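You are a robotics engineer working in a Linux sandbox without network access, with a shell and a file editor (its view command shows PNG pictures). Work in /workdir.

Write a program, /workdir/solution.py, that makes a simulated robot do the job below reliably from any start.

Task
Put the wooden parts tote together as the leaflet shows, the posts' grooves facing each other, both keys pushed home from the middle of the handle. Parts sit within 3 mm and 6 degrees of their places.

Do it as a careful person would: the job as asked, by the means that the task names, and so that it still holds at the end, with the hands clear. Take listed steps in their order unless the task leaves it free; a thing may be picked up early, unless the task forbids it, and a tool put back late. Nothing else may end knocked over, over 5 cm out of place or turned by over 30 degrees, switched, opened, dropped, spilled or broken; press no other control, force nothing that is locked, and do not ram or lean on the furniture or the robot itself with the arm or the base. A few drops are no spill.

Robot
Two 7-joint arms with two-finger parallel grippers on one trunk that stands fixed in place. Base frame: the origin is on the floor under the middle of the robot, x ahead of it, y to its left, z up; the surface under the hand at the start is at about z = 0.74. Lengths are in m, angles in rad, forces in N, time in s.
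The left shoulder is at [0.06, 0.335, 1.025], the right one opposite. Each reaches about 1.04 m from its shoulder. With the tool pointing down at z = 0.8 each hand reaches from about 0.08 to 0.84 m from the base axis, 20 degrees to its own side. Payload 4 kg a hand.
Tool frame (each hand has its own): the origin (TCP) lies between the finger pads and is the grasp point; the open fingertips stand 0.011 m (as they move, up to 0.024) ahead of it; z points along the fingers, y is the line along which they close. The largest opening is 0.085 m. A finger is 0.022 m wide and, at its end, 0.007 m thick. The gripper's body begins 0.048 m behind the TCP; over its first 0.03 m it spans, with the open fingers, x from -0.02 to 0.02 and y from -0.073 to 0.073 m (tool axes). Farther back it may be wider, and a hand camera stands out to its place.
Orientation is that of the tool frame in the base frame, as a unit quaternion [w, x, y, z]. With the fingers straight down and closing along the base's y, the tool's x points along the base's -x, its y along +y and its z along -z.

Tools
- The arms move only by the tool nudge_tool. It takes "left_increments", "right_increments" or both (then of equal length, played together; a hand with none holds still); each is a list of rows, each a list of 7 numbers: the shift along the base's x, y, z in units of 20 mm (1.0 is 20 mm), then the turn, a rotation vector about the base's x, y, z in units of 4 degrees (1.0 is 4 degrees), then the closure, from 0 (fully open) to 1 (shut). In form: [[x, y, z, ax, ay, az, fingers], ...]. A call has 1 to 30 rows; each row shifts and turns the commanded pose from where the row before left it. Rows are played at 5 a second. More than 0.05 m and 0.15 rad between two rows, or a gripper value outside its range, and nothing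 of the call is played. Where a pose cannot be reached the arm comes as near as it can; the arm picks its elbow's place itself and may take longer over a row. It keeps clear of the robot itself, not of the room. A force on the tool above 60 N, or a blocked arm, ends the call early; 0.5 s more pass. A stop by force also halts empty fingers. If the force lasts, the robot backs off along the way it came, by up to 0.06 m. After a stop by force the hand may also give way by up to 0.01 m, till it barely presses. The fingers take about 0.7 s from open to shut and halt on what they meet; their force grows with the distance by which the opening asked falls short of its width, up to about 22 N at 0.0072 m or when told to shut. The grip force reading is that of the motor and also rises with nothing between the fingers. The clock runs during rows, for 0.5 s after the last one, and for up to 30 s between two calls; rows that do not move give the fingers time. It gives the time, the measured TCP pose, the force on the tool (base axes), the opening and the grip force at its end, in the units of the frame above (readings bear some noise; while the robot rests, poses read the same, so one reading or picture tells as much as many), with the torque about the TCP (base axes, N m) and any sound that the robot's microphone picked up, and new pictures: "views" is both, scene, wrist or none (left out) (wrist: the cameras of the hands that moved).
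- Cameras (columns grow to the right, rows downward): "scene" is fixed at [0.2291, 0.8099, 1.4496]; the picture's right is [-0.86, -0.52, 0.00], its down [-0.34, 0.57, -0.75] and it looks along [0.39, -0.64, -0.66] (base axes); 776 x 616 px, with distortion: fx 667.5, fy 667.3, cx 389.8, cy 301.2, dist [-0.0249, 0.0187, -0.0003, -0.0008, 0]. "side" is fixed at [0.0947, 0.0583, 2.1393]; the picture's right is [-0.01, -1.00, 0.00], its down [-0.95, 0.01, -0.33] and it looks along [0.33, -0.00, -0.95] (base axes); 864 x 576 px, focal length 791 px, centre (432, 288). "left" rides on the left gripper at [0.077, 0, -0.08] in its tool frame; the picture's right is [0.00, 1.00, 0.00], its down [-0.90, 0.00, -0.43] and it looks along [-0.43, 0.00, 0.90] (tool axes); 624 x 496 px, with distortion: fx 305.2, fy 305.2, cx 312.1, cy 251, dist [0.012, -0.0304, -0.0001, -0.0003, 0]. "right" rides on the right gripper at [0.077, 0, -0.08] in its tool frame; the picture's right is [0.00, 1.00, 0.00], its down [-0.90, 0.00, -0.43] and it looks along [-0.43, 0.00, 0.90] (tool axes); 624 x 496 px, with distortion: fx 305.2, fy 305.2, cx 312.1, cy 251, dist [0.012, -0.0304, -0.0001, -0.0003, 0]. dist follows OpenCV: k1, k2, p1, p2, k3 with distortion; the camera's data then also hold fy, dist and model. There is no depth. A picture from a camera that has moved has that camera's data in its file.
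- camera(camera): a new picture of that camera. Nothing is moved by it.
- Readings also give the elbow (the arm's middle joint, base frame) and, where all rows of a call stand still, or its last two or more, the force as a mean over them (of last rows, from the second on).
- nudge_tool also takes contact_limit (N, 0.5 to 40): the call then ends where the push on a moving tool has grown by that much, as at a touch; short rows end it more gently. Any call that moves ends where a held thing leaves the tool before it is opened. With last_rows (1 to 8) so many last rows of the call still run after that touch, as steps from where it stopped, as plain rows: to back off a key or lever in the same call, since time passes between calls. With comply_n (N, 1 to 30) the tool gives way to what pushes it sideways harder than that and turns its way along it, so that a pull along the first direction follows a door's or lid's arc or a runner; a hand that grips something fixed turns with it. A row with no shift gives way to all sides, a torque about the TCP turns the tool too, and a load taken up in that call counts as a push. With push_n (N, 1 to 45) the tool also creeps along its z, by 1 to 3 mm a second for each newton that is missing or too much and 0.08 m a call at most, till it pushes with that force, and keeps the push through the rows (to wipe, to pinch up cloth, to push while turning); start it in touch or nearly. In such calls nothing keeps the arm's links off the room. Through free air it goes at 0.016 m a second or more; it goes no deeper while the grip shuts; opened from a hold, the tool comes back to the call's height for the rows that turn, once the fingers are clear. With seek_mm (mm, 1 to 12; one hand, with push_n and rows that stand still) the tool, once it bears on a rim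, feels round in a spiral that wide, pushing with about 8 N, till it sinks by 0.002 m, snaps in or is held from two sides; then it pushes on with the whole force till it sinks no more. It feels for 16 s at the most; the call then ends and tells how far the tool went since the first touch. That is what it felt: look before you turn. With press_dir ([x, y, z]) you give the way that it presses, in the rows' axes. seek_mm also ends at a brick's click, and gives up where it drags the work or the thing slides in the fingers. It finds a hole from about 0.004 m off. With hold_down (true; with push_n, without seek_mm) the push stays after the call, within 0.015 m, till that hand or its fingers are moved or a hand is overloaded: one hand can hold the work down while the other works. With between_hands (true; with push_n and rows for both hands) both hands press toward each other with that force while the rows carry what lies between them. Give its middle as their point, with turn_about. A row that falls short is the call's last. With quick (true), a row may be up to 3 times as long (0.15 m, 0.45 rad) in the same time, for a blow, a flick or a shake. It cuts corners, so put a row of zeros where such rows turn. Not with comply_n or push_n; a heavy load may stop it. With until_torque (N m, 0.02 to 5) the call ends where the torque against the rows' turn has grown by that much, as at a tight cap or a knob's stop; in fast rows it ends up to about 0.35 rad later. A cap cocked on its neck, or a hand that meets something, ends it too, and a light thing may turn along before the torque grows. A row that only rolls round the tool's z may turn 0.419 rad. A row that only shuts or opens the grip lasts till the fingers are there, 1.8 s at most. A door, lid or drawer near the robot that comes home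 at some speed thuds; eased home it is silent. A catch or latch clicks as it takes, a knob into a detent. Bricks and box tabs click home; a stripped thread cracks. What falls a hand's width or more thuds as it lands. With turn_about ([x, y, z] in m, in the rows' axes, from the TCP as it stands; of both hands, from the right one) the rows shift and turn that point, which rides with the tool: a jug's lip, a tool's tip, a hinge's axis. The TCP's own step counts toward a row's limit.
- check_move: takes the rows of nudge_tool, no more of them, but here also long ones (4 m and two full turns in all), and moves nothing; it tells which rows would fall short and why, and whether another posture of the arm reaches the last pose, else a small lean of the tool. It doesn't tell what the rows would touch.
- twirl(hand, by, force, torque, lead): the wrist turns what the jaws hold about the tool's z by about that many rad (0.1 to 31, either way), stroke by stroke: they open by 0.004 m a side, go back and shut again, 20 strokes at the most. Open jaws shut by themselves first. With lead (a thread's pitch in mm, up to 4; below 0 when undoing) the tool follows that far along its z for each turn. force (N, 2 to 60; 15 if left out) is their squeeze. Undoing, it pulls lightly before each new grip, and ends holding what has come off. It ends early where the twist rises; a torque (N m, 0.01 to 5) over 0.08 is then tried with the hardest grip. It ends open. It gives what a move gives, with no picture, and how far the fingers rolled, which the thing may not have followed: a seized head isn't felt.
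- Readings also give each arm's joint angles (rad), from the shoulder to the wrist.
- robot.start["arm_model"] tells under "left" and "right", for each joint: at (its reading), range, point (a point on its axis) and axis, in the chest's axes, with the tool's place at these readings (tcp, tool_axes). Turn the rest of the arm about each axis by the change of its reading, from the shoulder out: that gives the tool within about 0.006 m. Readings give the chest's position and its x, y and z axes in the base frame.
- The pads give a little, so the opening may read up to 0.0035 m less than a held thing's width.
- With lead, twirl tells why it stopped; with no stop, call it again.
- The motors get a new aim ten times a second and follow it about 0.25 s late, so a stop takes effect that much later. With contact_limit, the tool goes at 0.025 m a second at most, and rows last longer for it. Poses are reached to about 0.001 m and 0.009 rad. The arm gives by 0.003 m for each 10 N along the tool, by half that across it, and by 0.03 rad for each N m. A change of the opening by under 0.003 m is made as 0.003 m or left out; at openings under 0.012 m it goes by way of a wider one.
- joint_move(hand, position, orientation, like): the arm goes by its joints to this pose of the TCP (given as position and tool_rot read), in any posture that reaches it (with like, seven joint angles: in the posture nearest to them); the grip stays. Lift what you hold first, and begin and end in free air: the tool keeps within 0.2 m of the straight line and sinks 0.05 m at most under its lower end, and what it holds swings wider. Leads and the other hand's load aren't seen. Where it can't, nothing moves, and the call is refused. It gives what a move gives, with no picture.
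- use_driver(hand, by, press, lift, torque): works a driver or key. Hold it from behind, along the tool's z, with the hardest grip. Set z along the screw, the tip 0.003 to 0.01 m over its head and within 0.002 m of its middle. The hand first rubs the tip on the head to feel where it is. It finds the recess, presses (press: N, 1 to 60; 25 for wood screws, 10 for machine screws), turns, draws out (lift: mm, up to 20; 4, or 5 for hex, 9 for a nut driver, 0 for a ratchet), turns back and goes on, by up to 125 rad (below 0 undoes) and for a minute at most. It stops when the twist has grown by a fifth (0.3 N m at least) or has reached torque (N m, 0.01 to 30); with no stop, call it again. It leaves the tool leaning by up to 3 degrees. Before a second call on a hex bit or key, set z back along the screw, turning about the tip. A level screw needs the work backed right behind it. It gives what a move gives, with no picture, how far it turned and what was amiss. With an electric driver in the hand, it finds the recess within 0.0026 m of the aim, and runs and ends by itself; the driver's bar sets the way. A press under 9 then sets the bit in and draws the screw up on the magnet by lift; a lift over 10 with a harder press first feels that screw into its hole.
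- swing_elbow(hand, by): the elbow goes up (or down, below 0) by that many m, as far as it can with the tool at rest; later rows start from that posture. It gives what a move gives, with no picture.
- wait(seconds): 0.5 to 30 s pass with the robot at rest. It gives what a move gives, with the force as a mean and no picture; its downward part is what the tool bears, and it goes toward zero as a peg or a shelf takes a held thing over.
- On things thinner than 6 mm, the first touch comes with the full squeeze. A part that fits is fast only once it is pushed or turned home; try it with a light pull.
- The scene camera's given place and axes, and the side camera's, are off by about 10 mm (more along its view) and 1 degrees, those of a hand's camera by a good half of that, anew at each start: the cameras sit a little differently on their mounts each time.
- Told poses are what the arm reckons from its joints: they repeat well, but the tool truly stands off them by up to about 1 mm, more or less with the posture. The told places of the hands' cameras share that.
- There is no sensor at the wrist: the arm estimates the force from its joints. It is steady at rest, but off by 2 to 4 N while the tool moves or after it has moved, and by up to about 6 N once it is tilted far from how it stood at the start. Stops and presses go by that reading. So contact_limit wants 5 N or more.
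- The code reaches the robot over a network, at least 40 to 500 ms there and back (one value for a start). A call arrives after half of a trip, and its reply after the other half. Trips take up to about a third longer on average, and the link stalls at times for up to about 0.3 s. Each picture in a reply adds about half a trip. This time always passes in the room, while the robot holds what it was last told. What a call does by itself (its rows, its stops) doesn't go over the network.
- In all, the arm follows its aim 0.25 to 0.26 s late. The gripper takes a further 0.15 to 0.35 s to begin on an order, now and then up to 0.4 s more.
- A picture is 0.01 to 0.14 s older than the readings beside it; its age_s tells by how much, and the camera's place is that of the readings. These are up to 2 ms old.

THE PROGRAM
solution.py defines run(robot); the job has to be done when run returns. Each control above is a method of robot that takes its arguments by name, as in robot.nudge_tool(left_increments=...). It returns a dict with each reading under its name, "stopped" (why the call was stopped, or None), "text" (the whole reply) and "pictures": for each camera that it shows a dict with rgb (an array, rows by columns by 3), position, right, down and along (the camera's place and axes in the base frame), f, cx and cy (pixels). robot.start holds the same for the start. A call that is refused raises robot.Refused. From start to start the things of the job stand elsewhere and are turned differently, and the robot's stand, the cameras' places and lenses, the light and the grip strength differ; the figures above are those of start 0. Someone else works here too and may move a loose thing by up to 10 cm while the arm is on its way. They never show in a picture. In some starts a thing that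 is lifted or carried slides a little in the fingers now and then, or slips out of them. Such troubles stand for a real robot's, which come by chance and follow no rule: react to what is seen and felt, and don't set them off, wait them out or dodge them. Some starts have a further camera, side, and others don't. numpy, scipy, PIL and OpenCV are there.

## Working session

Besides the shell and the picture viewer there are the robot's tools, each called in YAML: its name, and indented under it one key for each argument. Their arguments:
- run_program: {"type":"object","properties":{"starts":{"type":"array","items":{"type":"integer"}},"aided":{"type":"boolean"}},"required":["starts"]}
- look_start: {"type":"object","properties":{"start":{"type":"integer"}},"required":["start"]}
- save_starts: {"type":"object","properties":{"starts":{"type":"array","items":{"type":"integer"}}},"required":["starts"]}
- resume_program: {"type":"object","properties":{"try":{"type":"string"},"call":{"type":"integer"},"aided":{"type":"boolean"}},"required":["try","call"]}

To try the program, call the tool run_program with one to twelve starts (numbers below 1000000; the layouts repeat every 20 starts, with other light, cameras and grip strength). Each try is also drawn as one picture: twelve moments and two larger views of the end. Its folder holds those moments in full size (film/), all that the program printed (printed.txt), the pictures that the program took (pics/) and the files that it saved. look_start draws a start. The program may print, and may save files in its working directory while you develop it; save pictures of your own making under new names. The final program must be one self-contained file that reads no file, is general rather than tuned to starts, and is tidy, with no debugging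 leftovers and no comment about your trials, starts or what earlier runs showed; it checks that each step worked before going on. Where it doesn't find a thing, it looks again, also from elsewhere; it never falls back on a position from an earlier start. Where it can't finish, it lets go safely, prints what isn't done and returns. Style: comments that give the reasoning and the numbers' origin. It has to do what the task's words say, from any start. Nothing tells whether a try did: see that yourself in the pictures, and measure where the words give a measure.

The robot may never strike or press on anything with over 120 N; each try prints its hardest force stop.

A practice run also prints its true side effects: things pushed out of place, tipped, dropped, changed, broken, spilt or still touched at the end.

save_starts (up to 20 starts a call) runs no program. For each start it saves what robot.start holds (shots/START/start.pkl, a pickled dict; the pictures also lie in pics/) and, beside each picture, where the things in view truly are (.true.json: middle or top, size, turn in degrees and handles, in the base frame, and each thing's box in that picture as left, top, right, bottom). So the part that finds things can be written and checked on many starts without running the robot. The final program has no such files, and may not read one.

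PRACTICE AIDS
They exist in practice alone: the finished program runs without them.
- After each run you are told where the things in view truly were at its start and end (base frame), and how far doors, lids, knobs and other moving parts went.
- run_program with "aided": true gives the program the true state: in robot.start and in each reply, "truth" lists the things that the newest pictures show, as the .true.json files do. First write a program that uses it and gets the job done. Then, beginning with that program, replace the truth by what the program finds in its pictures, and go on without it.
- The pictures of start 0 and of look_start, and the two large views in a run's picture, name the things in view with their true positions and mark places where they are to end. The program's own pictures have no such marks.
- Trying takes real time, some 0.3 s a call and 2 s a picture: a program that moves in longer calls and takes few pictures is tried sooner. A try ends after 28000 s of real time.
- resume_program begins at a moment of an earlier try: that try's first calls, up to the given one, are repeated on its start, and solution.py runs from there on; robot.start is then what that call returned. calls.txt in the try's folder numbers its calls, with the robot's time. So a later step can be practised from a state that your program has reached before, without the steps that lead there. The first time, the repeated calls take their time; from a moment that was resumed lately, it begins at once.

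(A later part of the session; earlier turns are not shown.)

```bash
cd /workdir; cat dev/pmodel.py; cat dev/fitdims.py; cat lib0.py
```

```text
from geo import *
P0=dict(bx0=-195,bx1=135,by0=-415,by1=415,bt=14,
 base_w=168,base_l=262,base_t=16,sock=23,sx=60,sy=107,gw=7,gl=182,sock_d=12,
 stx=89,sty=90,stw=10,stl=40,sth=8,sty2=136,
 h_x=-160,h_y=0,h_w=36,h_l=262,h_lo=8,h_hi=20,h_sy=107,h_sw=7,h_sl=24,h_by=70,h_bw=8,h_bl=56,
 r_l=236,r_w=22,r_lo=8,r_hi=17,r_hy=107,r_hd=9,r_by=70,r_bw=8,r_bl=100,
 s_l=199,s_h=79,s_t=6,
 l_l=203,l_h=66,l_t=6,l_tab=6,l_tl=180,l_sp=50,l_sw=7,l_sz=36,l_ch=1.5,
 e_w=109,e_h=170,e_t=6,e_z1=79,e_w1=92,e_z2=135,e_w2=40,e_tw=23,e_hw=10,e_h0=149,e_h1=160,e_ch=2,
 d_l=113,d_h=60,d_t=6,d_sw=7,d_sz=30,
 p_w=22,p_h=97,p_gw=7,p_gd=6,p_d=8,
 k_x=-135,k_y=-280,k_w=36,k_l=216,k_h=10,k_s=23,
 b_w=10,b_l=14,b_h=12,b_gap=3.5,b_ys=66,b_yl=66,b_ye=36,b_yd=36,
 key_w=16,key_hl=14,key_l=38,key_sw=8,key_sh=8,key_z=8,key_x=-34)
def build(p):
    class A: pass
    a=A(); a.__dict__.update(p); out={}
    out['board']=join(prism([[(a.bx0,a.by0),(a.bx1,a.by0),(a.bx1,a.by1),(a.bx0,a.by1)]],-a.bt,-a.mt),prism([[(a.bx0+a.rim,a.by0+a.rim),(a.bx1-a.rim,a.by0+a.rim),(a.bx1-a.rim,a.by1-a.rim),(a.bx0+a.rim,a.by1-a.rim)]],-a.mt,0))
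    holes=[rect(i*a.sx,j*a.sy,a.sock,a.sock) for i in(1,-1) for j in(1,-1)]+[rect(0,0,a.gw,a.gl)]
    out['base']=moved(join(prism([rect(0,0,a.base_w,a.base_l)]+holes[:4],0,a.base_t),(prism([holes[4]],a.base_t-.001,a.base_t)[0],np.zeros((0,6,4)))),T((a.base_x,a.base_y,0)))
    out['stops']=join(*[box(a.base_x+i*a.stx,j*a.sty,a.stw,a.stl,0,a.sth) for i in(1,-1) for j in(1,-1)],*[box(a.base_x,j*a.sty2,a.stl,a.stw,0,a.sth) for j in(1,-1)])
    out['handle']=moved(prism([rect(0,0,a.h_w,a.h_l)]+[rect(0,j*a.h_sy,a.h_sl,a.h_sw) for j in(1,-1)],a.h_lo,a.h_hi),T((a.h_x,a.h_y,0)))
    out['bearers']=join(*[box(a.h_x,j*a.h_by,a.h_bl,a.h_bw,0,a.h_lo) for j in(1,-1)],*[box(-115,285+j*a.r_by,a.r_bl,a.r_bw,0,a.r_lo) for j in(1,-1)])
    rail=prism([rect(0,0,a.r_w,a.r_l)],a.r_lo,a.r_hi,marks=[circ(0,j*a.r_hy,a.r_hd) for j in(1,-1)])
    side=prism([rect(0,a.s_h/2,a.s_l,a.s_h)],-a.s_t/2,a.s_t/2,UPRIGHT)
    w=a.l_sw/2;c=a.l_ch
    top=[]
    for y in(a.l_sp,0,-a.l_sp): top+=[(y+w+c,a.l_h),(y+w,a.l_h-2*c),(y+w,a.l_sz),(y-w,a.l_sz),(y-w,a.l_h-2*c),(y-w-c,a.l_h)]
    half=[(a.l_tl/2,0),(a.l_tl/2,a.l_tab),(a.l_l/2,a.l_tab),(a.l_l/2,a.l_h)]
    long=prism([half+top+[(-u,v) for u,v in half[::-1]]],-a.l_t/2,a.l_t/2,UPRIGHT)
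    end=prism([mirror([(a.e_w/2,0),(a.e_w/2,a.e_z1),(a.e_w1/2,a.e_z1),(a.e_w2/2,a.e_z2),(a.e_tw/2,a.e_z2),(a.e_tw/2,a.e_h-2*a.e_ch),(a.e_tw/2-a.e_ch,a.e_h)]),rect(0,(a.e_h0+a.e_h1)/2,a.e_hw,a.e_h1-a.e_h0)],-a.e_t/2,a.e_t/2,UPRIGHT)
    short=prism([mirror([(a.d_sw/2,a.d_sz),(a.d_sw/2,2*c),(a.d_sw/2+c,0),(a.d_l/2,0),(a.d_l/2,a.d_h)])],-a.d_t/2,a.d_t/2,UPRIGHT)
    h=a.p_w/2;g=a.p_gw/2;d=h-a.p_gd
    post=prism([[(-h,-h),(h,-h),(h,-g),(d,-g),(d,g),(h,g),(h,h),(g,h),(g,d),(-g,d),(-g,h),(-h,h)]],0,a.p_h)
    dow=prism([circ(0,0,a.p_d,8)],a.p_h,107); post=(post[0],np.concatenate([post[1],dow[1]]))
    blocks=[]
    def put(n,sh,x,y,by=None,yaw=0):
        out[n]=moved(sh,T((x,y,0),Rz(yaw)))
        if by: blocks.extend(box(x+i*(a.b_gap+a.b_w/2),y+j*by,a.b_w,a.b_l,0,a.b_h) for i in(1,-1) for j in(1,-1))
    put('rail0',rail,-85,285);put('rail1',rail,-145,285)
    put('side0',side,40,285,a.b_ys);put('side1',side,-15,285,a.b_ys);put('long',long,95,285,a.b_yl)
    put('end0',end,95,-205,a.b_ye);put('end1',end,95,-345,a.b_ye)
    put('short0',short,30,-205,a.b_yd);put('short1',short,30,-345,a.b_yd);put('short2',short,-35,-205,a.b_yd)
    for i,yaw in enumerate((-90,0,-90,180)): put(f'post{i}',post,-135,-190-60*i,yaw=yaw)
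    out['rack']=prism([rect(a.k_x,a.k_y,a.k_w,a.k_l)]+[rect(-135,-190-60*i,a.k_s,a.k_s) for i in range(4)],0,a.k_h)
    out['blocks']=join(*blocks)
    x0=-a.key_l/2
    key=join(box(x0+a.key_hl/2,0,a.key_hl,a.key_w,0,a.key_h),box(a.key_hl/2,0,a.key_l-a.key_hl,a.key_sw,a.key_z,a.key_sh))
    put('key0',key,a.key_x,-315);put('key1',key,a.key_x,-375)
    return out
def gripper():
    # open fingers, tool frame
    sh=[]
    for s in(1,-1):
        sh.append(box(0,s*47,23,10,-27,12)); sh.append(box(0,s*55,30,42,-60,-22)); sh.append(box(0,s*40,42,60,-90,-45))
    return join(*sh)
import pickle,sys,json,os
from pmodel import *
from PIL import Image
from scipy.optimize import least_squares
S=pickle.load(open('../runs/003_start9/shots.pkl','rb'))
K=T((520,20,754))
cams=[Cam(p) for p in S]
tools=[inv(K)@T(p['tcp'][0]*1000,p['tcp'][1]) for p in S]
G=gripper()
def samples(cam,C,tool,model,step=6):
    E=np.concatenate([m[0] for m in model.values()]); So=np.concatenate([m[1] for m in model.values()]+[moved(G,tool)[1]])
    Ec=app(inv(C),E); L=np.linalg.norm(E[:,1]-E[:,0],axis=1); dist=np.maximum(np.linalg.norm(Ec.mean(1),axis=1)-L/3,60)
    n=np.clip((L*cam.f[0]/dist/step).astype(int),1,80)
    ei=np.repeat(np.arange(len(E)),n); fr=np.concatenate([(np.arange(k)+.5)/k for k in n])
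    Pc=Ec[ei,0]+(Ec[ei,1]-Ec[ei,0])*fr[:,None]; uv=cam.proj(Pc)
    ok=(Pc[:,2]>20)&(uv>6).all(1)&(uv[:,0]<cam.w-6)&(uv[:,1]<cam.h-6)&(np.hypot(Pc[:,0],Pc[:,1])<1.35*Pc[:,2])
    ei,fr,Pc,uv=ei[ok],fr[ok],Pc[ok],uv[ok]
    D=Pc@C[:3,:3].T; t,_=first_hit(So,C[:3,3],D); ok=(1-t)*np.linalg.norm(D,axis=1)<0.3
    ei,fr,Pc,uv=ei[ok],fr[ok],Pc[ok],uv[ok]
    d=(Ec[ei,1]-Ec[ei,0]); d/=np.linalg.norm(d,axis=1,keepdims=True)+1e-9
    tg=cam.proj(Pc+d*.1)-uv; ln=np.linalg.norm(tg,axis=1); ok=ln>.01; tg/=ln[:,None]+1e-12
    return ei[ok],fr[ok],uv[ok],np.stack([-tg[:,1],tg[:,0]],1)[ok]
def measure(cam,uv,nr,R):
    if not hasattr(cam,'g'): cam.g=cv2.GaussianBlur(np.sqrt(cam.rgb.astype(np.float32)+10),(0,0),0.6)
    s=np.arange(-R-1,R+1.01,.5); tg=np.stack([nr[:,1],-nr[:,0]],1)
    prof=0
    for k in(-1.5,0,1.5):
        Q=(uv[:,None]+s[None,:,None]*nr[:,None]+k*tg[:,None]).astype(np.float32)
        prof=prof+cv2.remap(cam.g,Q[...,0],Q[...,1],cv2.INTER_CUBIC,borderMode=cv2.BORDER_REPLICATE)/3
    g=np.linalg.norm(prof[:,2:]-prof[:,:-2],axis=2); s=s[1:-1]
    pk=(g[:,1:-1]>=g[:,:-2])&(g[:,1:-1]>g[:,2:])
    sc=np.where(pk,g[:,1:-1]*np.exp(-.5*(s[1:-1]/R)**2*2),0); i=sc.argmax(1)+1; r=np.arange(len(g))
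    a,b,c=g[r,i-1],g[r,i],g[r,i+1]
    off=s[i]+.25*(a-c)/np.minimum(a-2*b+c,-1e-6)
    return off,np.where(sc.max(1)>0,b,0)
def overlay(i,C,model,sc=2):
    cam=cams[i]; ei,fr,uv,nr=samples(cam,C,tools[i],model,2)
    im=cv2.resize(cam.rgb,None,fx=sc,fy=sc,interpolation=cv2.INTER_CUBIC)
    for u,v in (uv+.5)*sc-.5: im[int(round(v)),int(round(u))]=(255,0,0)
    return im
def fit(p,C,names,ranges,idx):
    p=dict(p)
    for R in ranges:
        model=build(p); E=np.concatenate([m[0] for m in model.values()])
        dE=[]
        for n in names:
            q=dict(p); q[n]+=.01; dE.append((np.concatenate([m[0] for m in build(q).values()])-E)/.01)
        N=len(names); H=np.zeros((N+6*len(idx),)*2); g=np.zeros(len(H)); st=[]
        for k,i in enumerate(idx):
            cam=cams[i]; ei,fr,uv,nr=samples(cam,C[i],tools[i],model); off,w=measure(cam,uv,nr,R)
            ok=w>.35; ei,fr,uv,nr,off,w=[x[ok] for x in(ei,fr,uv,nr,off,w)]
            X=E[ei,0]+(E[ei,1]-E[ei,0])*fr[:,None]; Ci=inv(C[i]); Pc=app(Ci,X)
            Jp=np.stack([((cam.proj(Pc+e*.01)-uv)*nr).sum(1)/.01 for e in np.eye(3)],1)
            Jc=np.concatenate([-Jp,-np.cross(Pc,Jp)],1); Jw=Jp@Ci[:3,:3]
            Jn=np.array([((d[ei,0]+(d[ei,1]-d[ei,0])*fr[:,None])*Jw).sum(1) for d in dE]).reshape(N,len(ei)).T
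            J=np.concatenate([Jn,Jc],1); ww=np.minimum(w/1.5,1)/(1+(off/(R/3))**2)
            ix=np.r_[np.arange(N),N+6*k+np.arange(6)]
            H[np.ix_(ix,ix)]+=J.T@(J*ww[:,None]); g[ix]+=J.T@(ww*off); st.append(np.median(abs(off)))
        H+=np.diag([.5]*N+[.05,.05,.05,3e3,3e3,3e3]*len(idx))
        d=np.linalg.solve(H,g); sd=np.sqrt(np.diag(inv(H)))*.5
        for k,n in enumerate(names): p[n]+=d[k]*1.3
        for k,i in enumerate(idx): C[i]=C[i]@exp6(d[N+6*k:N+6*k+6]*1.3)
    print('med',np.round(st,2)); print({n:(round(float(p[n]),2),round(float(s),2)) for n,s in zip(names,sd)})
    return p
if __name__=='__main__':
    C=[inv(K)@c.told for c in cams]
    for i,p in enumerate(S):
        if p['cam']=='left': C[i]=C[i]@T((5.5,-3,0))
    m=build(P0)
    ims=[overlay(i,C[i],m,2) for i in(0,14,13,1)]
    Image.fromarray(np.vstack([np.hstack(ims[:2]),np.hstack(ims[2:])])).save('../v/a.png')
import numpy as np, pickle, time
from scipy.spatial.transform import Rotation as Rot
def quat2R(q): return Rot.from_quat([q[1],q[2],q[3],q[0]]).as_matrix()
def Rz(d): return Rot.from_euler('z',d,degrees=True).as_matrix()
def Ry(d): return Rot.from_euler('y',d,degrees=True).as_matrix()
def Rx(d): return Rot.from_euler('x',d,degrees=True).as_matrix()
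DOWN=np.diag([-1.,1,-1])
class Bot:
    def __init__(s,robot):
        s.r=robot; s.last=robot.start; s.grip={'left':0.,'right':0.}; s.shots=[]
    def pose(s,h): return np.array(s.last[h+'_position']), quat2R(s.last[h+'_tool_rot'])
    def go(s,h,p,R=None,grip=None,step=0.04,settle=0,**kw):
        p0,R0=s.pose(h)
        if R is None: R=R0
        d=np.array(p)-p0; w=Rot.from_matrix(R@R0.T).as_rotvec()
        n=int(max(1,np.ceil(np.linalg.norm(d)/step),np.ceil(np.linalg.norm(w)/0.13)))
        if grip is not None: s.grip[h]=grip
        row=list(d/n/0.02)+list(np.degrees(w)/n/4)+[s.grip[h]]
        rows=[row]*n+[[0]*6+[s.grip[h]]]*settle
        while rows:
            s.last=s.r.nudge_tool(**{h+'_increments':rows[:30]},**kw); rows=rows[30:]
        p1,R1=s.pose(h)
        print(h,'go',np.round(p,4),'err mm',np.round((p1-p)*1000,1),'deg',np.round(np.degrees(Rot.from_matrix(R1@R.T).as_rotvec()),2),'t',s.last['time_s'],s.last['stopped'],'F',s.last[h+'_contact_force'],'q',s.last[h+'_joint angles'])
        return s.last
    def snap(s,c,tag=''):
        r=s.r.camera(camera=c); p=r['pictures'][c]; p=dict(p); p['tag']=tag; p['cam']=c
        if c in('left','right'): p['tcp']=s.pose(c)
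        s.shots.append(p); return r
    def save(s): pickle.dump(s.shots,open('shots.pkl','wb'))
```

View /workdir/start0/pics/000_scene.png

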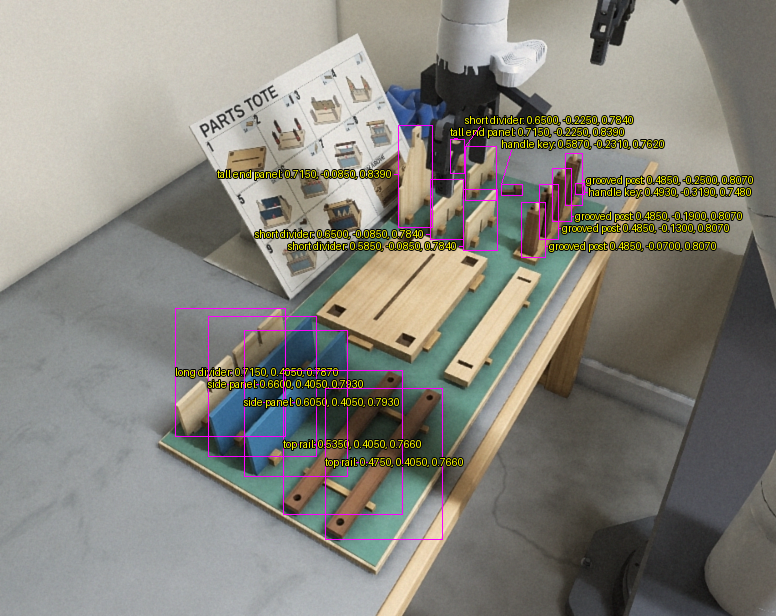

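```bash
cd /workdir; cat solution.py | head -60; python3 - <<'E'
import pickle,json,numpy as np
s=pickle.load(open('shots/0/start.pkl','rb'))
for k,v in s.items():
    if k=='pictures':
        for c,p in v.items(): print(c,{a:(b if a!='rgb' else b.shape) for a,b in p.items()})
    elif k=='text': print(k,len(v))
    else: print(k,json.dumps(v) if not isinstance(v,np.ndarray) else v)
import glob
print(glob.glob('shots/0/pics/*'))
print(open('shots/0/pics/000_scene.true.json').read()[:1500])
E
python3 -c "
import pickle;p=pickle.load(open('/workdir/dev/fit3.pkl','rb'));print({k:round(float(v),2) for k,v in p[0].items()})"
```

```text
import numpy as np, pickle, time
from scipy.spatial.transform import Rotation as Rot
def quat2R(q): return Rot.from_quat([q[1],q[2],q[3],q[0]]).as_matrix()
def Rz(d): return Rot.from_euler('z',d,degrees=True).as_matrix()
def Ry(d): return Rot.from_euler('y',d,degrees=True).as_matrix()
def Rx(d): return Rot.from_euler('x',d,degrees=True).as_matrix()
DOWN=np.diag([-1.,1,-1])
class Bot:
    def __init__(s,robot):
        s.r=robot; s.last=robot.start; s.grip={'left':0.,'right':0.}; s.shots=[]
    def pose(s,h): return np.array(s.last[h+'_position']), quat2R(s.last[h+'_tool_rot'])
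    def go(s,h,p,R=None,grip=None,step=0.04,settle=0,**kw):
        p0,R0=s.pose(h)
        if R is None: R=R0
        d=np.array(p)-p0; w=Rot.from_matrix(R@R0.T).as_rotvec()
        n=int(max(1,np.ceil(np.linalg.norm(d)/step),np.ceil(np.linalg.norm(w)/0.13)))
        if grip is not None: s.grip[h]=grip
        row=list(d/n/0.02)+list(np.degrees(w)/n/4)+[s.grip[h]]
        rows=[row]*n+[[0]*6+[s.grip[h]]]*settle
        while rows:
            s.last=s.r.nudge_tool(**{h+'_increments':rows[:30]},**kw); rows=rows[30:]
        p1,R1=s.pose(h)
        print(h,'go',np.round(p,4),'err mm',np.round((p1-p)*1000,1),'deg',np.round(np.degrees(Rot.from_matrix(R1@R.T).as_rotvec()),2),'t',s.last['time_s'],s.last['stopped'],'F',s.last[h+'_contact_force'],'q',s.last[h+'_joint angles'])
        return s.last
    def snap(s,c,tag=''):
        r=s.r.camera(camera=c); p=r['pictures'][c]; p=dict(p); p['tag']=tag; p['cam']=c
        if c in('left','right'): p['tcp']=s.pose(c)
        s.shots.append(p); return r
    def save(s): pickle.dump(s.shots,open('shots.pkl','wb'))
def run(robot):
    b=Bot(robot); rng=np.random.default_rng(0); h='left'
    cmd=np.array(robot.start[h+'_position'])*1000
    def to(pts,**kw):
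        nonlocal cmd
        rows=[]
        for p in pts:
            rows.append(list((np.array(p)-cmd)/20)+[0,0,0,0]); cmd=np.array(p,float)
        r=robot.nudge_tool(**{h+'_increments':rows},**kw); b.last=r
        return np.array(r[h+'_position'])*1000-cmd
    for P in (np.array([455,125,880.]),np.array([600,0,880.])):
        to(list(np.linspace(cmd,P,8))+[P]*2)
        for name,mk in (('direct',lambda t:[t,t]),('up3',lambda t:[t+[0,0,3],t,t]),('up8',lambda t:[t+[0,0,8],t+[0,0,4],t,t]),('side3',lambda t:[t+[3,3,3],t,t]),('shake',lambda t:[t+[3,3,3],t-[2,2,0],t+[1,1,1],t,t])):
            E=[];E2=[]
            for i in range(8):
                t=P+np.r_[rng.uniform(-1,1,2),0]; E.append(to(mk(t)))
                E2.append(to([t-[0,0,k] for k in(1,2,3,4,5)],contact_limit=6))
            print(name,np.round(np.mean(E,0),2),np.round(np.std(E,0),2),'then down',np.round(np.mean(E2,0),2),np.round(np.std(E2,0),2))
        for ax in (0,1):
            to([P+5,P,P])
            for i in range(12):
                t=cmd.copy(); t[ax]+=.15; e=to([t]); print(ax,np.round(cmd-P,2),np.round(e+cmd-P,1),b.last[h+'_joint angles'],b.last[h+'_contact_force'])
stopped null
text 727
time_s 0.0
left_position [0.5227, 0.1487, 1.0219]
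left_tool_rot [0.0, -0.001, 1.0, 0.0]
left_contact_force [0.0, 0.0, 0.0]
left_moment [0.0, 0.0, 0.0]
left_finger_gap 0.0852
left_finger_force 0.0
left_joint angles [0.035, 0.536, -0.579, 1.306, 0.288, 1.382, 2.538]
left_elbow [0.2719, 0.3289, 1.388]
right_position [0.4734, -0.2672, 1.0473]
right_tool_rot [0.001, -0.001, 1.0, 0.0]
right_contact_force [0.0, 0.0, 0.0]
right_moment [0.0, 0.0, 0.0]
right_finger_gap 0.0852
right_finger_force 0.0
right_joint angles [-0.634, 0.572, -1.307, 1.511, 0.553, 1.478, 2.459]
right_elbow [0.2338, -0.4701, 1.382]
chest position [0.0001, 0.0, 1.0248]
chest axes [[1.0, 0.0004, 0.0], [-0.0004, 1.0, 0.0], [0.0, 0.0, 1.0]]
scene {'position': array([0.2291, 0.8099, 1.4496]), 'right': array([-0.8566, -0.5161,  0.    ]), 'down': array([-0.3429,  0.5692, -0.7473]), 'along': array([ 0.3856, -0.6401, -0.6645]), 'f': 667.5, 'cx': 389.8, 'cy': 301.2, 'fy': 667.3, 'dist': array([-0.0249,  0.0187, -0.0003, -0.0008,  0.    ]), 'model': 'radial', 'age_s': 0.124, 'rgb': (616, 776, 3)}
right {'position': array([ 0.3966, -0.2681,  1.1267]), 'right': array([-2.4e-03,  1.0e+00,  6.0e-04]), 'down': array([0.9021, 0.0019, 0.4316]), 'along': array([ 0.4316,  0.0017, -0.9021]), 'f': 305.2, 'cx': 312.1, 'cy': 251.0, 'fy': 305.2, 'dist': array([ 0.012 , -0.0304, -0.0001, -0.0003,  0.    ]), 'model': 'radial', 'age_s': 0.111, 'rgb': (496, 624, 3)}
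left {'position': array([0.446 , 0.1492, 1.1023]), 'right': array([-3.2e-03,  1.0e+00,  3.0e-04]), 'down': array([0.9029, 0.0027, 0.4298]), 'along': array([ 0.4298,  0.0018, -0.903 ]), 'f': 305.2, 'cx': 312.1, 'cy': 251.0, 'fy': 305.2, 'dist': array([ 0.012 , -0.0304, -0.0001, -0.0003,  0.    ]), 'model': 'radial', 'age_s': 0.131, 'rgb': (496, 624, 3)}
side {'position': array([0.0947, 0.0583, 2.1393]), 'right': array([-0.0103, -0.9999,  0.    ]), 'down': array([-0.9452,  0.0097, -0.3263]), 'along': array([ 0.3263, -0.0034, -0.9453]), 'f': 791.3, 'cx': 432.0, 'cy': 288.0, 'age_s': 0.124, 'rgb': (576, 864, 3)}
arm_model {"left": {"at": [0.03473, 0.53582, -0.5798, 1.30568, 0.28885, 1.38317, 2.53719], "range": [[-3.05433, 3.05433], [-2.19911, 2.19911], [-3.05433, 3.05433], [0.03491, 2.53073], [-3.05433, 3.05433], [-2.04204, 2.04204], [-3.05433, 3.05433]], "point": [[0.06, 0.33, -0.1284], [0.0602, 0.3354, 0.0], [0.1678, 0.338, 0.1809], [0.2719, 0.329, 0.3636], [0.4374, 0.2077, 0.3264], [0.523, 0.1485, 0.3066], [0.5229, 0.1484, 0.1391]], "axis": [[0.0, 0.0, -1.0], [0.0348, 0.9994, 0.0], [0.5103, -0.0177, 0.8598], [0.4998, 0.8197, -0.2797], [0.8091, -0.5571, -0.1869], [0.5671, 0.8236, 0.0001], [-0.0002, 0.0002, -1.0]], "slides": [false, false, false, false, false, false, false], "tcp": [0.5228, 0.1485, -0.0029], "tool_axes": [[-1.0, -0.0013, 0.0002], [-0.0013, 1.0, 0.0002], [-0.0002, 0.0002, -1.0]]}, "right": {"at": [-0.63355, 0.57194, -1.30778, 1.51163, 0.55309, 1.47864, 2.45899], "range": [[-3.05433, 3.05433], [-2.19911, 2.19911], [-3.05433, 3.05433], [0.03491, 2.53073], [-3.05433, 3.05433], [-2.04204, 2.04204], [-3.05433, 3.05433]], "point": [[0.06, -0.33, -0.1284], [0.0568, -0.3343, 0.0], [0.1448, -0.4069, 0.1769], [0.2334, -0.4699, 0.3571], [0.3912, -0.3344, 0.3415], [0.4729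, -0.2677, 0.3319], [0.473, -0.2675, 0.1645]], "axis": [[0.0, 0.0, 1.0], [0.592, 0.8059, 0.0], [-0.4362, 0.3204, -0.8409], [-0.5005, 0.6902, 0.5227], [-0.7723, -0.6288, 0.0908], [-0.6314, 0.7754, -0.0006], [-0.0014, -0.0004, 1.0]], "slides": [false, false, false, false, false, false, false], "tcp": [0.4732, -0.2674, 0.0224], "tool_axes": [[-1.0, -0.0008, -0.0014], [-0.0008, 1.0, 0.0004], [0.0014, 0.0004, -1.0]]}}
['shots/0/pics/000_scene.png', 'shots/0/pics/000_left.json', 'shots/0/pics/000_left.png', 'shots/0/pics/000_side.true.json', 'shots/0/pics/000_scene.json', 'shots/0/pics/000_scene.true.json', 'shots/0/pics/000_right.true.json', 'shots/0/pics/000_right.png', 'shots/0/pics/000_left.true.json', 'shots/0/pics/000_side.json', 'shots/0/pics/000_right.json', 'shots/0/pics/000_side.png']
{"time_s": 0.0, "things": [{"name": "grooved post", "centre": [0.485, -0.07, 0.807], "size": [0.022, 0.022, 0.107], "yaw": -90.0, "tilt": 0, "foot_top_z": [0.754, 0.861], "box": [521, 202, 545, 257]}, {"name": "grooved post", "centre": [0.485, -0.13, 0.807], "size": [0.022, 0.022, 0.107], "yaw": 0.0, "tilt": 0, "foot_top_z": [0.754, 0.861], "box": [539, 184, 558, 239]}, {"name": "grooved post", "centre": [0.485, -0.19, 0.807], "size": [0.022, 0.022, 0.107], "yaw": -90.0, "tilt": 0, "foot_top_z": [0.754, 0.861], "box": [552, 168, 571, 221]}, {"name": "grooved post", "centre": [0.485, -0.25, 0.807], "size": [0.022, 0.022, 0.107], "yaw": -180.0, "tilt": 0, "foot_top_z": [0.754, 0.861], "box": [565, 153, 582, 205]}, {"name": "long divider", "centre": [0.715, 0.405, 0.787], "size": [0.203, 0.006, 0.066], "yaw": -90.0, "tilt": 0, "foot_top_z": [0.754, 0.82], "box": [175, 308, 285, 436]}, {"name": "tall end panel", "centre": [0.715, -0.085, 0.839], "size": [0.109, 0.006, 0.17], "yaw": -90.0, "tilt":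 0, "foot_top_z": [0.754, 0.924], "box": [398, 125, 432, 227]}, {"name": "side panel", "centre": [0.66, 0.405, 0.793], "size": [0.199, 0.006, 0.079], "yaw": -90.0, "tilt": 0, "foot_top_z": [0.754, 0.833], "box": [208, 316, 316, 456]}, {"name": "top rail", "centre": [0.535, 0.405, 0.766], "size": [0.236, 0.022, 0.009], "yaw": -90.0, "tilt": 0, "foot_top_z": [0.762, 0.771], "box": [283, 370, 402, 514]}, {"name": "handle key", "centre": [0.587, -0.231, 0.762], "size": [0.038, 0.016, 0.016], 
{'bx0': -202.22, 'bx1': 144.7, 'by0': -408.94, 'by1': 408.67, 'bt': 14.0, 'base_w': 164.0, 'base_l': 254.0, 'base_t': 18.05, 'sock': 22.46, 'sx': 59.95, 'sy': 104.95, 'gw': 6.58, 'gl': 184.75, 'sock_d': 14.0, 'stx': 88.13, 'sty': 76.16, 'stw': 9.5, 'stl': 39.49, 'sth': 7.45, 'sty2': 132.89, 'h_x': -159.92, 'h_y': -0.0, 'h_w': 36.11, 'h_l': 264.02, 'h_lo': 8.17, 'h_hi': 20.14, 'h_sy': 104.98, 'h_sw': 7.07, 'h_sl': 23.05, 'h_by': 69.98, 'h_bw': 7.45, 'h_bl': 49.69, 'r_l': 236.0, 'r_w': 21.79, 'r_lo': 8.42, 'r_hi': 16.99, 'r_hy': 105.16, 'r_hd': 9.22, 'r_by': 70.38, 'r_bw': 7.14, 'r_bl': 98.96, 's_l': 199.0, 's_h': 79.0, 's_t': 5.71, 'l_l': 203.0, 'l_h': 65.83, 'l_t': 5.71, 'l_tab': 6.62, 'l_tl': 184.09, 'l_sp': 51.03, 'l_sw': 6.95, 'l_sz': 35.55, 'l_ch': 1.33, 'e_w': 109.0, 'e_h': 170.0, 'e_t': 5.44, 'e_z1': 78.81, 'e_w1': 90.24, 'e_z2': 138.01, 'e_w2': 37.89, 'e_tw': 21.86, 'e_hw': 9.38, 'e_h0': 149.34, 'e_h1': 159.57, 'e_ch': 1.47, 'd_l': 113.0, 'd_h': 59.5, 'd_t': 5.87, 'd_sw': 7.2, 'd_sz': 30.94, 'p_w': 21.73, 'p_h': 94.05, 'p_gw': 7.38, 'p_gd': 6.36, 'p_d': 8.0, 'k_x': -135.0, 'k_y': -280.01, 'k_w': 39.93, 'k_l': 220.09, 'k_h': 10.23, 'k_s': 24.07, 'b_w': 10.24, 'b_l': 15.35, 'b_h': 13.44, 'b_gap': 3.42, 'b_ys': 70.13, 'b_yl': 70.08, 'b_ye': 35.12, 'b_yd': 35.05, 'key_w': 15.42, 'key_hl':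 12.45, 'key_l': 37.59, 'key_sw': 7.53, 'key_sh': 7.54, 'key_z': 0.01, 'key_x': -34.15, 'key_h': 15.81, 'base_x': -4.98, 'base_y': -0.03, 'rim': 1.67, 'mt': 0.5}
```

```bash
cd /workdir; ls runs/002_start4 runs/002_start4/pics | head -40; python3 - <<'E'
import pickle,numpy as np
for i in range(20):
    s=pickle.load(open(f'shots/{i}/start.pkl','rb'))
    print(i,s['left_position'],s['right_position'],s['chest position'],list(s['pictures']),s['pictures']['scene']['position'],s['pictures']['left']['rgb'].shape,round(s['pictures']['left']['f']))
E
```

```text
runs/002_start4:
calls.txt
film
film.png
pics
printed.txt
shots.pkl
solution.py

runs/002_start4/pics:
000_left.json
000_left.png
000_right.json
000_right.png
000_scene.json
000_scene.png
000_side.json
000_side.png
003_left.json
003_left.png
005_left.json
005_left.png
008_left.json
008_left.png
010_left.json
010_left.png
012_left.json
012_left.png
015_left.json
015_left.png
017_left.json
017_left.png
019_left.json
019_left.png
023_left.json
023_left.png
0 [0.5227, 0.1487, 1.0219] [0.4734, -0.2672, 1.0473] [0.0001, 0.0, 1.0248] ['scene', 'right', 'left', 'side'] [0.2291 0.8099 1.4496] (496, 624, 3) 305
1 [0.4543, 0.07, 1.0466] [0.442, -0.3959, 1.0753] [-0.0, -0.0001, 1.025] ['scene', 'right', 'left', 'side'] [0.5617 0.6579 1.5551] (496, 624, 3) 305
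2 [0.3762, 0.0018, 1.0434] [0.518, -0.4493, 1.0264] [0.0002, 0.0002, 1.0247] ['scene', 'right', 'left', 'side'] [0.1594 0.5662 1.5451] (496, 624, 3) 305
3 [0.5397, 0.0613, 1.0657] [0.4923, -0.3888, 1.0265] [-0.0, -0.0001, 1.0249] ['scene', 'right', 'left', 'side'] [0.3156 0.8051 1.4149] (496, 624, 3) 305
4 [0.5435, -0.0139, 1.0661] [0.4221, -0.4634, 1.064] [0.0001, -0.0001, 1.0249] ['scene', 'right', 'left', 'side'] [0.919  0.3885 1.4927] (496, 624, 3) 305
5 [0.4547, 0.0689, 1.0614] [0.4498, -0.393, 1.0334] [0.0002, -0.0002, 1.0248] ['scene', 'right', 'left', 'side'] [0.1492 0.7459 1.3672] (496, 624, 3) 305
6 [0.439, 0.1379, 1.0734] [0.4528, -0.2999, 1.0844] [-0.0, -0.0001, 1.0248] ['scene', 'right', 'left', 'side'] [0.088  1.1122 1.5522] (496, 624, 3) 305
7 [0.3732, -0.0449, 1.0257] [0.4718, -0.5861, 1.0254] [-0.0, 0.0, 1.0247] ['scene', 'right', 'left', 'side'] [ 0.9103 -0.2341  1.696 ] (496, 624, 3) 305
8 [0.5409, 0.0555, 1.0772] [0.4948, -0.3769, 1.0457] [0.0002, -0.0001, 1.0246] ['scene', 'right', 'left', 'side'] [0.437  0.7212 1.5028] (496, 624, 3) 305
9 [0.458, 0.0362, 0.9943] [0.5395, -0.4274, 1.0076] [0.0, -0.0001, 1.0246] ['scene', 'right', 'left', 'side'] [0.8519 0.5698 1.5141] (496, 624, 3) 305
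10 [0.4571, 0.0462, 1.0015] [0.411, -0.4667, 1.0874] [-0.0003, -0.0001, 1.0248] ['scene', 'right', 'left', 'side'] [0.0285 0.9834 1.5541] (496, 624, 3) 305
11 [0.3758, 0.0128, 1.0387] [0.4667, -0.419, 1.0415] [0.0001, -0.0, 1.0247] ['scene', 'right', 'left', 'side'] [ 0.0446 -0.6298  1.482 ] (496, 624, 3) 305
12 [0.5375, 0.0797, 1.0386] [0.4526, -0.3012, 1.0864] [-0.0, 0.0, 1.0246] ['scene', 'right', 'left', 'side'] [ 1.0011 -0.3808  1.4939] (496, 624, 3) 305
13 [0.3749, 0.0283, 1.0583] [0.4217, -0.3951, 1.0863] [-0.0, -0.0, 1.0247] ['scene', 'right', 'left', 'side'] [0.159  0.6875 1.477 ] (496, 624, 3) 305
14 [0.375, 0.0228, 1.0315] [0.4718, -0.355, 1.007] [0.0, 0.0001, 1.0248] ['scene', 'right', 'left', 'side'] [0.225  0.7738 1.4701] (496, 624, 3) 305
15 [0.4482, 0.1017, 1.0928] [0.5152, -0.3581, 1.0309] [0.0001, -0.0001, 1.0249] ['scene', 'right', 'left', 'side'] [0.5799 0.6255 1.6183] (496, 624, 3) 305
16 [0.537, 0.0841, 1.0031] [0.4621, -0.4193, 1.0223] [0.0, 0.0, 1.0247] ['scene', 'right', 'left', 'side'] [0.879  0.5884 1.5646] (496, 624, 3) 305
17 [0.5432, -0.0084, 1.075] [0.44, -0.4395, 1.0794] [0.0, -0.0, 1.0248] ['scene', 'right', 'left', 'side'] [0.3395 0.695  1.5056] (496, 624, 3) 305
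18 [0.5378, 0.0769, 1.0518] [0.5217, -0.3487, 1.0032] [-0.0, -0.0001, 1.0246] ['scene', 'right', 'left', 'side'] [ 0.2149 -0.4308  1.6775] (496, 624, 3) 305
19 [0.4461, 0.1099, 1.0455] [0.4396, -0.3194, 1.0456] [-0.0001, 0.0002, 1.0249] ['scene', 'right', 'left', 'side'] [ 0.0173 -0.4653  1.5867] (496, 624, 3) 305
```

```bash
cd /workdir; ls -la v; cat mont.py; python3 - <<'E'
import pickle
S=pickle.load(open('runs/003_start9/shots.pkl','rb'))
for i,p in enumerate(S): print(i,p['cam'],p['tag'],(p['tcp'][0]*1000-[515,20,754]).round())
S=pickle.load(open('runs/004_start9/shots.pkl','rb'))
for i,p in enumerate(S): print(i,p['cam'],p['tag'],(p['tcp'][0]*1000-[515,20,754]).round() if 'tcp' in p else '')
E
```

```text
total 15184
drwxr-xr-x 2 agent agent    4096 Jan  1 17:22 .
drwxr-xr-x 8 agent agent    4096 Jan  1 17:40 ..
-rw-r--r-- 1 agent agent  707708 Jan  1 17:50 a.png
-rw-r--r-- 1 agent agent 3414416 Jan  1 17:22 b.png
-rw-r--r-- 1 agent agent 3569779 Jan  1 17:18 scenes.png
-rw-r--r-- 1 agent agent 3847945 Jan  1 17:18 sides0.png
-rw-r--r-- 1 agent agent 3992570 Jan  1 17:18 sides10.png
import pickle,sys
from PIL import Image, ImageDraw
def mont(imgs,out,cols=3,scale=1,labels=None):
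    w,h=int(imgs[0].shape[1]*scale),int(imgs[0].shape[0]*scale)
    W=Image.new('RGB',(w*cols,h*((len(imgs)+cols-1)//cols)))
    for i,a in enumerate(imgs):
        im=Image.fromarray(a).resize((w,h),Image.LANCZOS)
        if labels is not None: ImageDraw.Draw(im).text((w//2-20,h-14),str(labels[i]),fill=(255,255,0))
        W.paste(im,((i%cols)*w,(i//cols)*h))
    W.save(out)
if __name__=='__main__':
    S=pickle.load(open(sys.argv[1],'rb')); idx=[int(a) for a in sys.argv[3:]]
    mont([S[i]['rgb'] for i in idx],sys.argv[2],labels=[f"{i} {S[i].get('tag')}" for i in idx])
0 left base [-65.  -5. 226.]
1 left base [-35.  -5. 106.]
2 left socket [-45.  90.  46.]
3 left handle [-145.   80.   46.]
4 left rail [-146.  190.   56.]
5 left side [-64. 285. 146.]
6 left long [ 45. 285. 146.]
7 left long [ 85. 285. 116.]
8 left left45 [-15. 230. 176.]
9 left left90 [  5. 200. 126.]
10 left base90 [-15.   9. 146.]
11 left base-90 [-15.  10. 145.]
12 left base-90 [-16.  14. 142.]
13 left left [-114.  280.  245.]
14 right right [ -65. -280.  247.]
15 right posts [-115. -220.  146.]
16 right posts [-115. -340.  146.]
17 right posts [-185. -340.  146.]
18 right keys [ -15. -345.  126.]
19 right keys [ -26. -345.   42.]
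20 right end [  35. -344.  146.]
21 right end [  55. -346.  206.]
22 right r90 [ -15. -380.  206.]
23 right r90 [ -65. -400.  136.]
24 right r-90 [ -65. -254.  192.]
25 right base [-46. -20. 176.]
26 right base [-45. -20. 177.]
0 right hand [ -36. -144.  258.]
1 right hand90 [ -36. -144.  258.]
2 right hand90 open [ -36. -144.  258.]
3 right hand180 [ -36. -144.  258.]
4 left side [-10. 285.  86.]
5 right side [ -36. -144.  258.]
6 left side [-35.  40. 265.]
7 right side [ -36. -144.  258.]
8 left long [101. 285.  73.]
9 right long [ -36. -144.  258.]
10 left long [-35.  41. 266.]
11 right long [ -36. -144.  258.]
12 left post [-130. -190.   93.]
13 left post [-60. 105. 120.]
14 right post [ -35. -167.  284.]
```

View /workdir/runs/002_start4/pics/008_left.png

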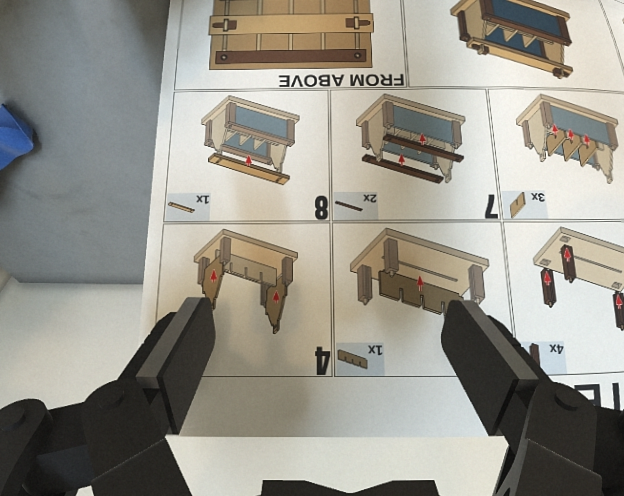

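```bash
cd /workdir; python3 mont.py runs/004_start9/shots.pkl v/a.png 4 6 7 12 13 14
```

```text
(no output)
```

View /workdir/v/a.png

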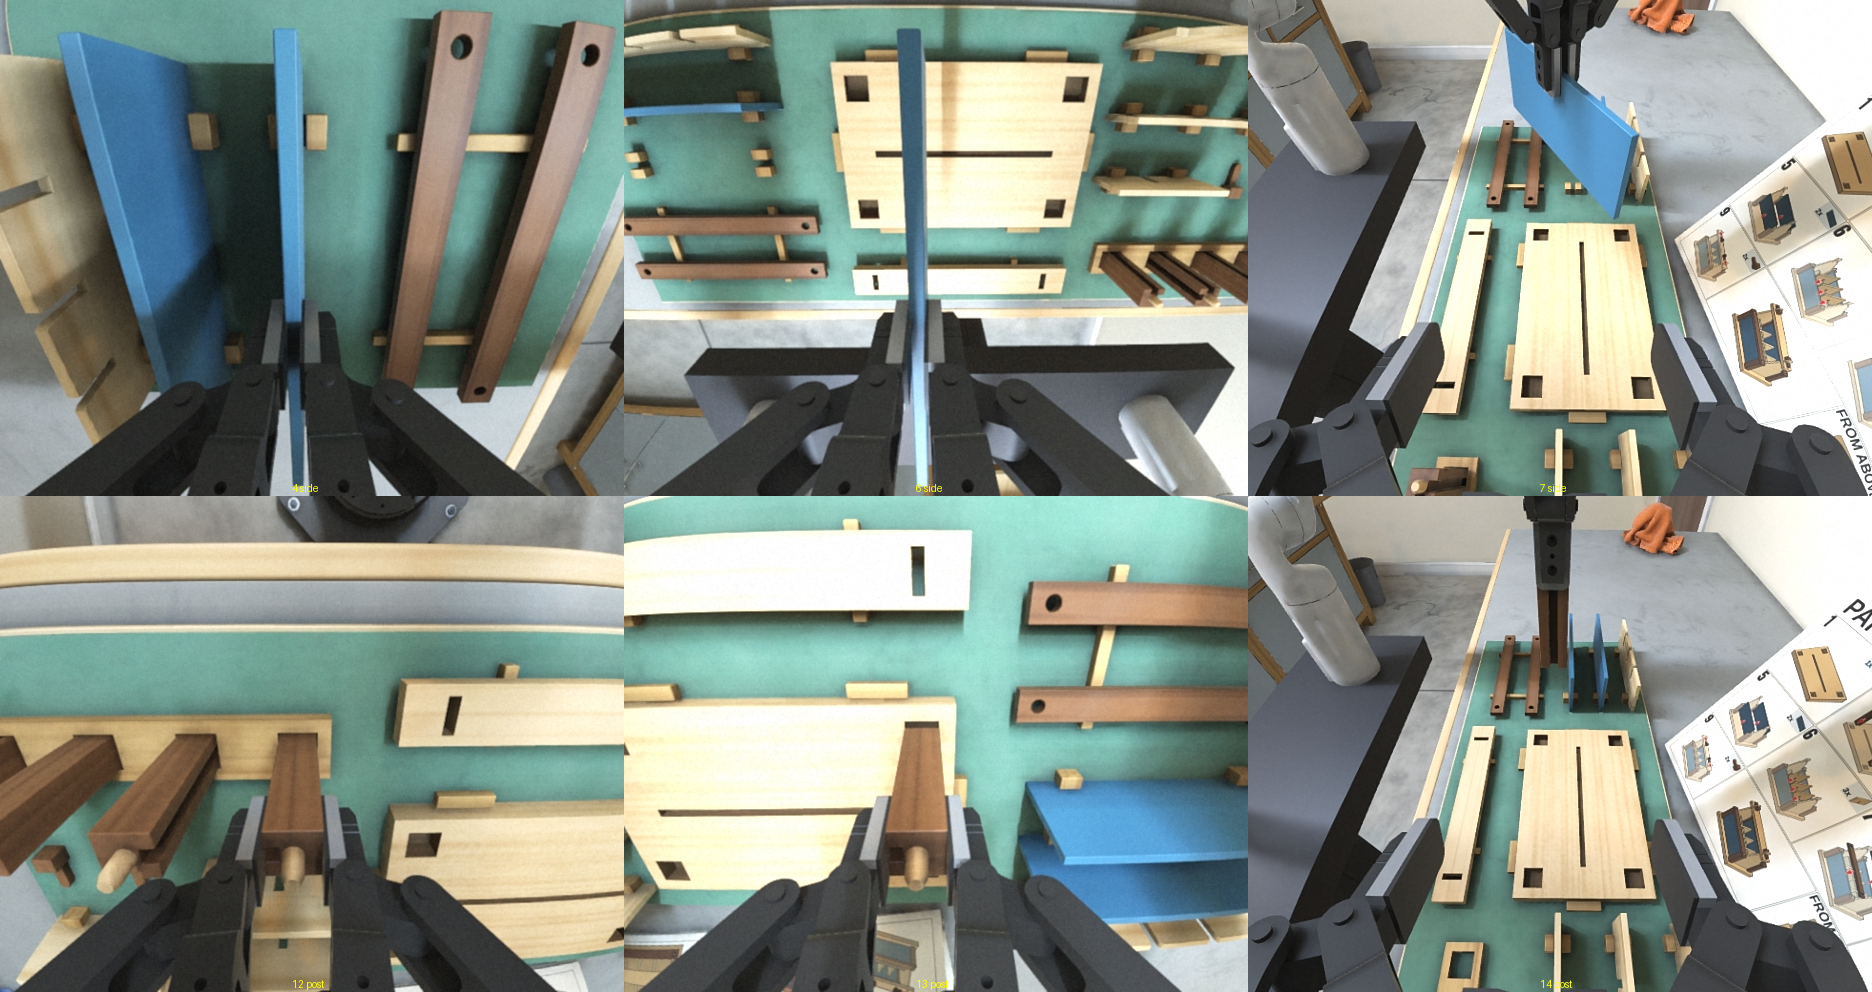

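```bash
cd /workdir; grep -E "then down" runs/005_start9/printed.txt; tail -5 runs/005_start9/calls.txt; head -8 runs/004_start9/calls.txt; df -h . | tail -1; python3 mont.py runs/004_start9/shots.pkl v/a.png 0 1 2; cat runs/002_start4/pics/008_left.json
```

```text
direct [-0.09 -0.22  0.26] [0.2  0.23 0.31] then down [ 0.05 -0.38  0.16] [0.19 0.21 0.21]
up3 [ 0.04 -0.05  0.34] [0.17 0.26 0.27] then down [ 0.06 -0.06  0.27] [0.23 0.21 0.19]
up8 [ 0.16 -0.18  0.12] [0.2  0.24 0.2 ] then down [ 0.13 -0.2   0.19] [0.26 0.32 0.18]
side3 [ 0.21 -0.25  0.14] [0.32 0.2  0.22] then down [ 0.03 -0.16  0.25] [0.23 0.1  0.21]
shake [-0.   -0.08  0.24] [0.25 0.18 0.34] then down [ 0.11 -0.07  0.19] [0.21 0.12 0.33]
direct [-0.81  0.28  0.51] [0.36 0.28 0.24] then down [-0.9   0.23  0.39] [0.2  0.33 0.14]
up3 [-0.81  0.39  0.37] [0.27 0.29 0.17] then down [-0.9   0.35  0.32] [0.18 0.22 0.19]
up8 [-0.94  0.46  0.31] [0.21 0.2  0.27] then down [-1.14  0.42  0.13] [0.14 0.18 0.31]
side3 [-1.    0.6   0.43] [0.22 0.24 0.28] then down [-1.1   0.6   0.03] [0.21 0.22 0.35]
shake [-0.76  0.41  0.19] [0.23 0.32 0.24] then down [-0.88  0.4   0.38] [0.36 0.23 0.22]
210 264.8 s nudge_tool
211 265.6 s nudge_tool
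212 266.3 s nudge_tool
213 267.1 s nudge_tool
214 267.8 s nudge_tool
1 1.4 s nudge_tool
2 2.1 s nudge_tool
3 2.9 s nudge_tool
4 3.6 s nudge_tool
5 4.4 s nudge_tool
6 5.1 s nudge_tool
7 5.9 s nudge_tool
8 6.6 s nudge_tool
/dev/vda        252G  1.6G   80G   2% /
{"position": [0.5861, -0.1502, 1.0296], "right": [-0.0006, 1.0, 0.0007], "down": [0.6346, -0.0001, 0.7728], "along": [0.7728, 0.0009, -0.6346], "f": 305.2, "cx": 312.1, "cy": 251.0, "fy": 305.2, "dist": [0.012, -0.0304, -0.0001, -0.0003, 0], "model": "radial", "age_s": 0.025}
```

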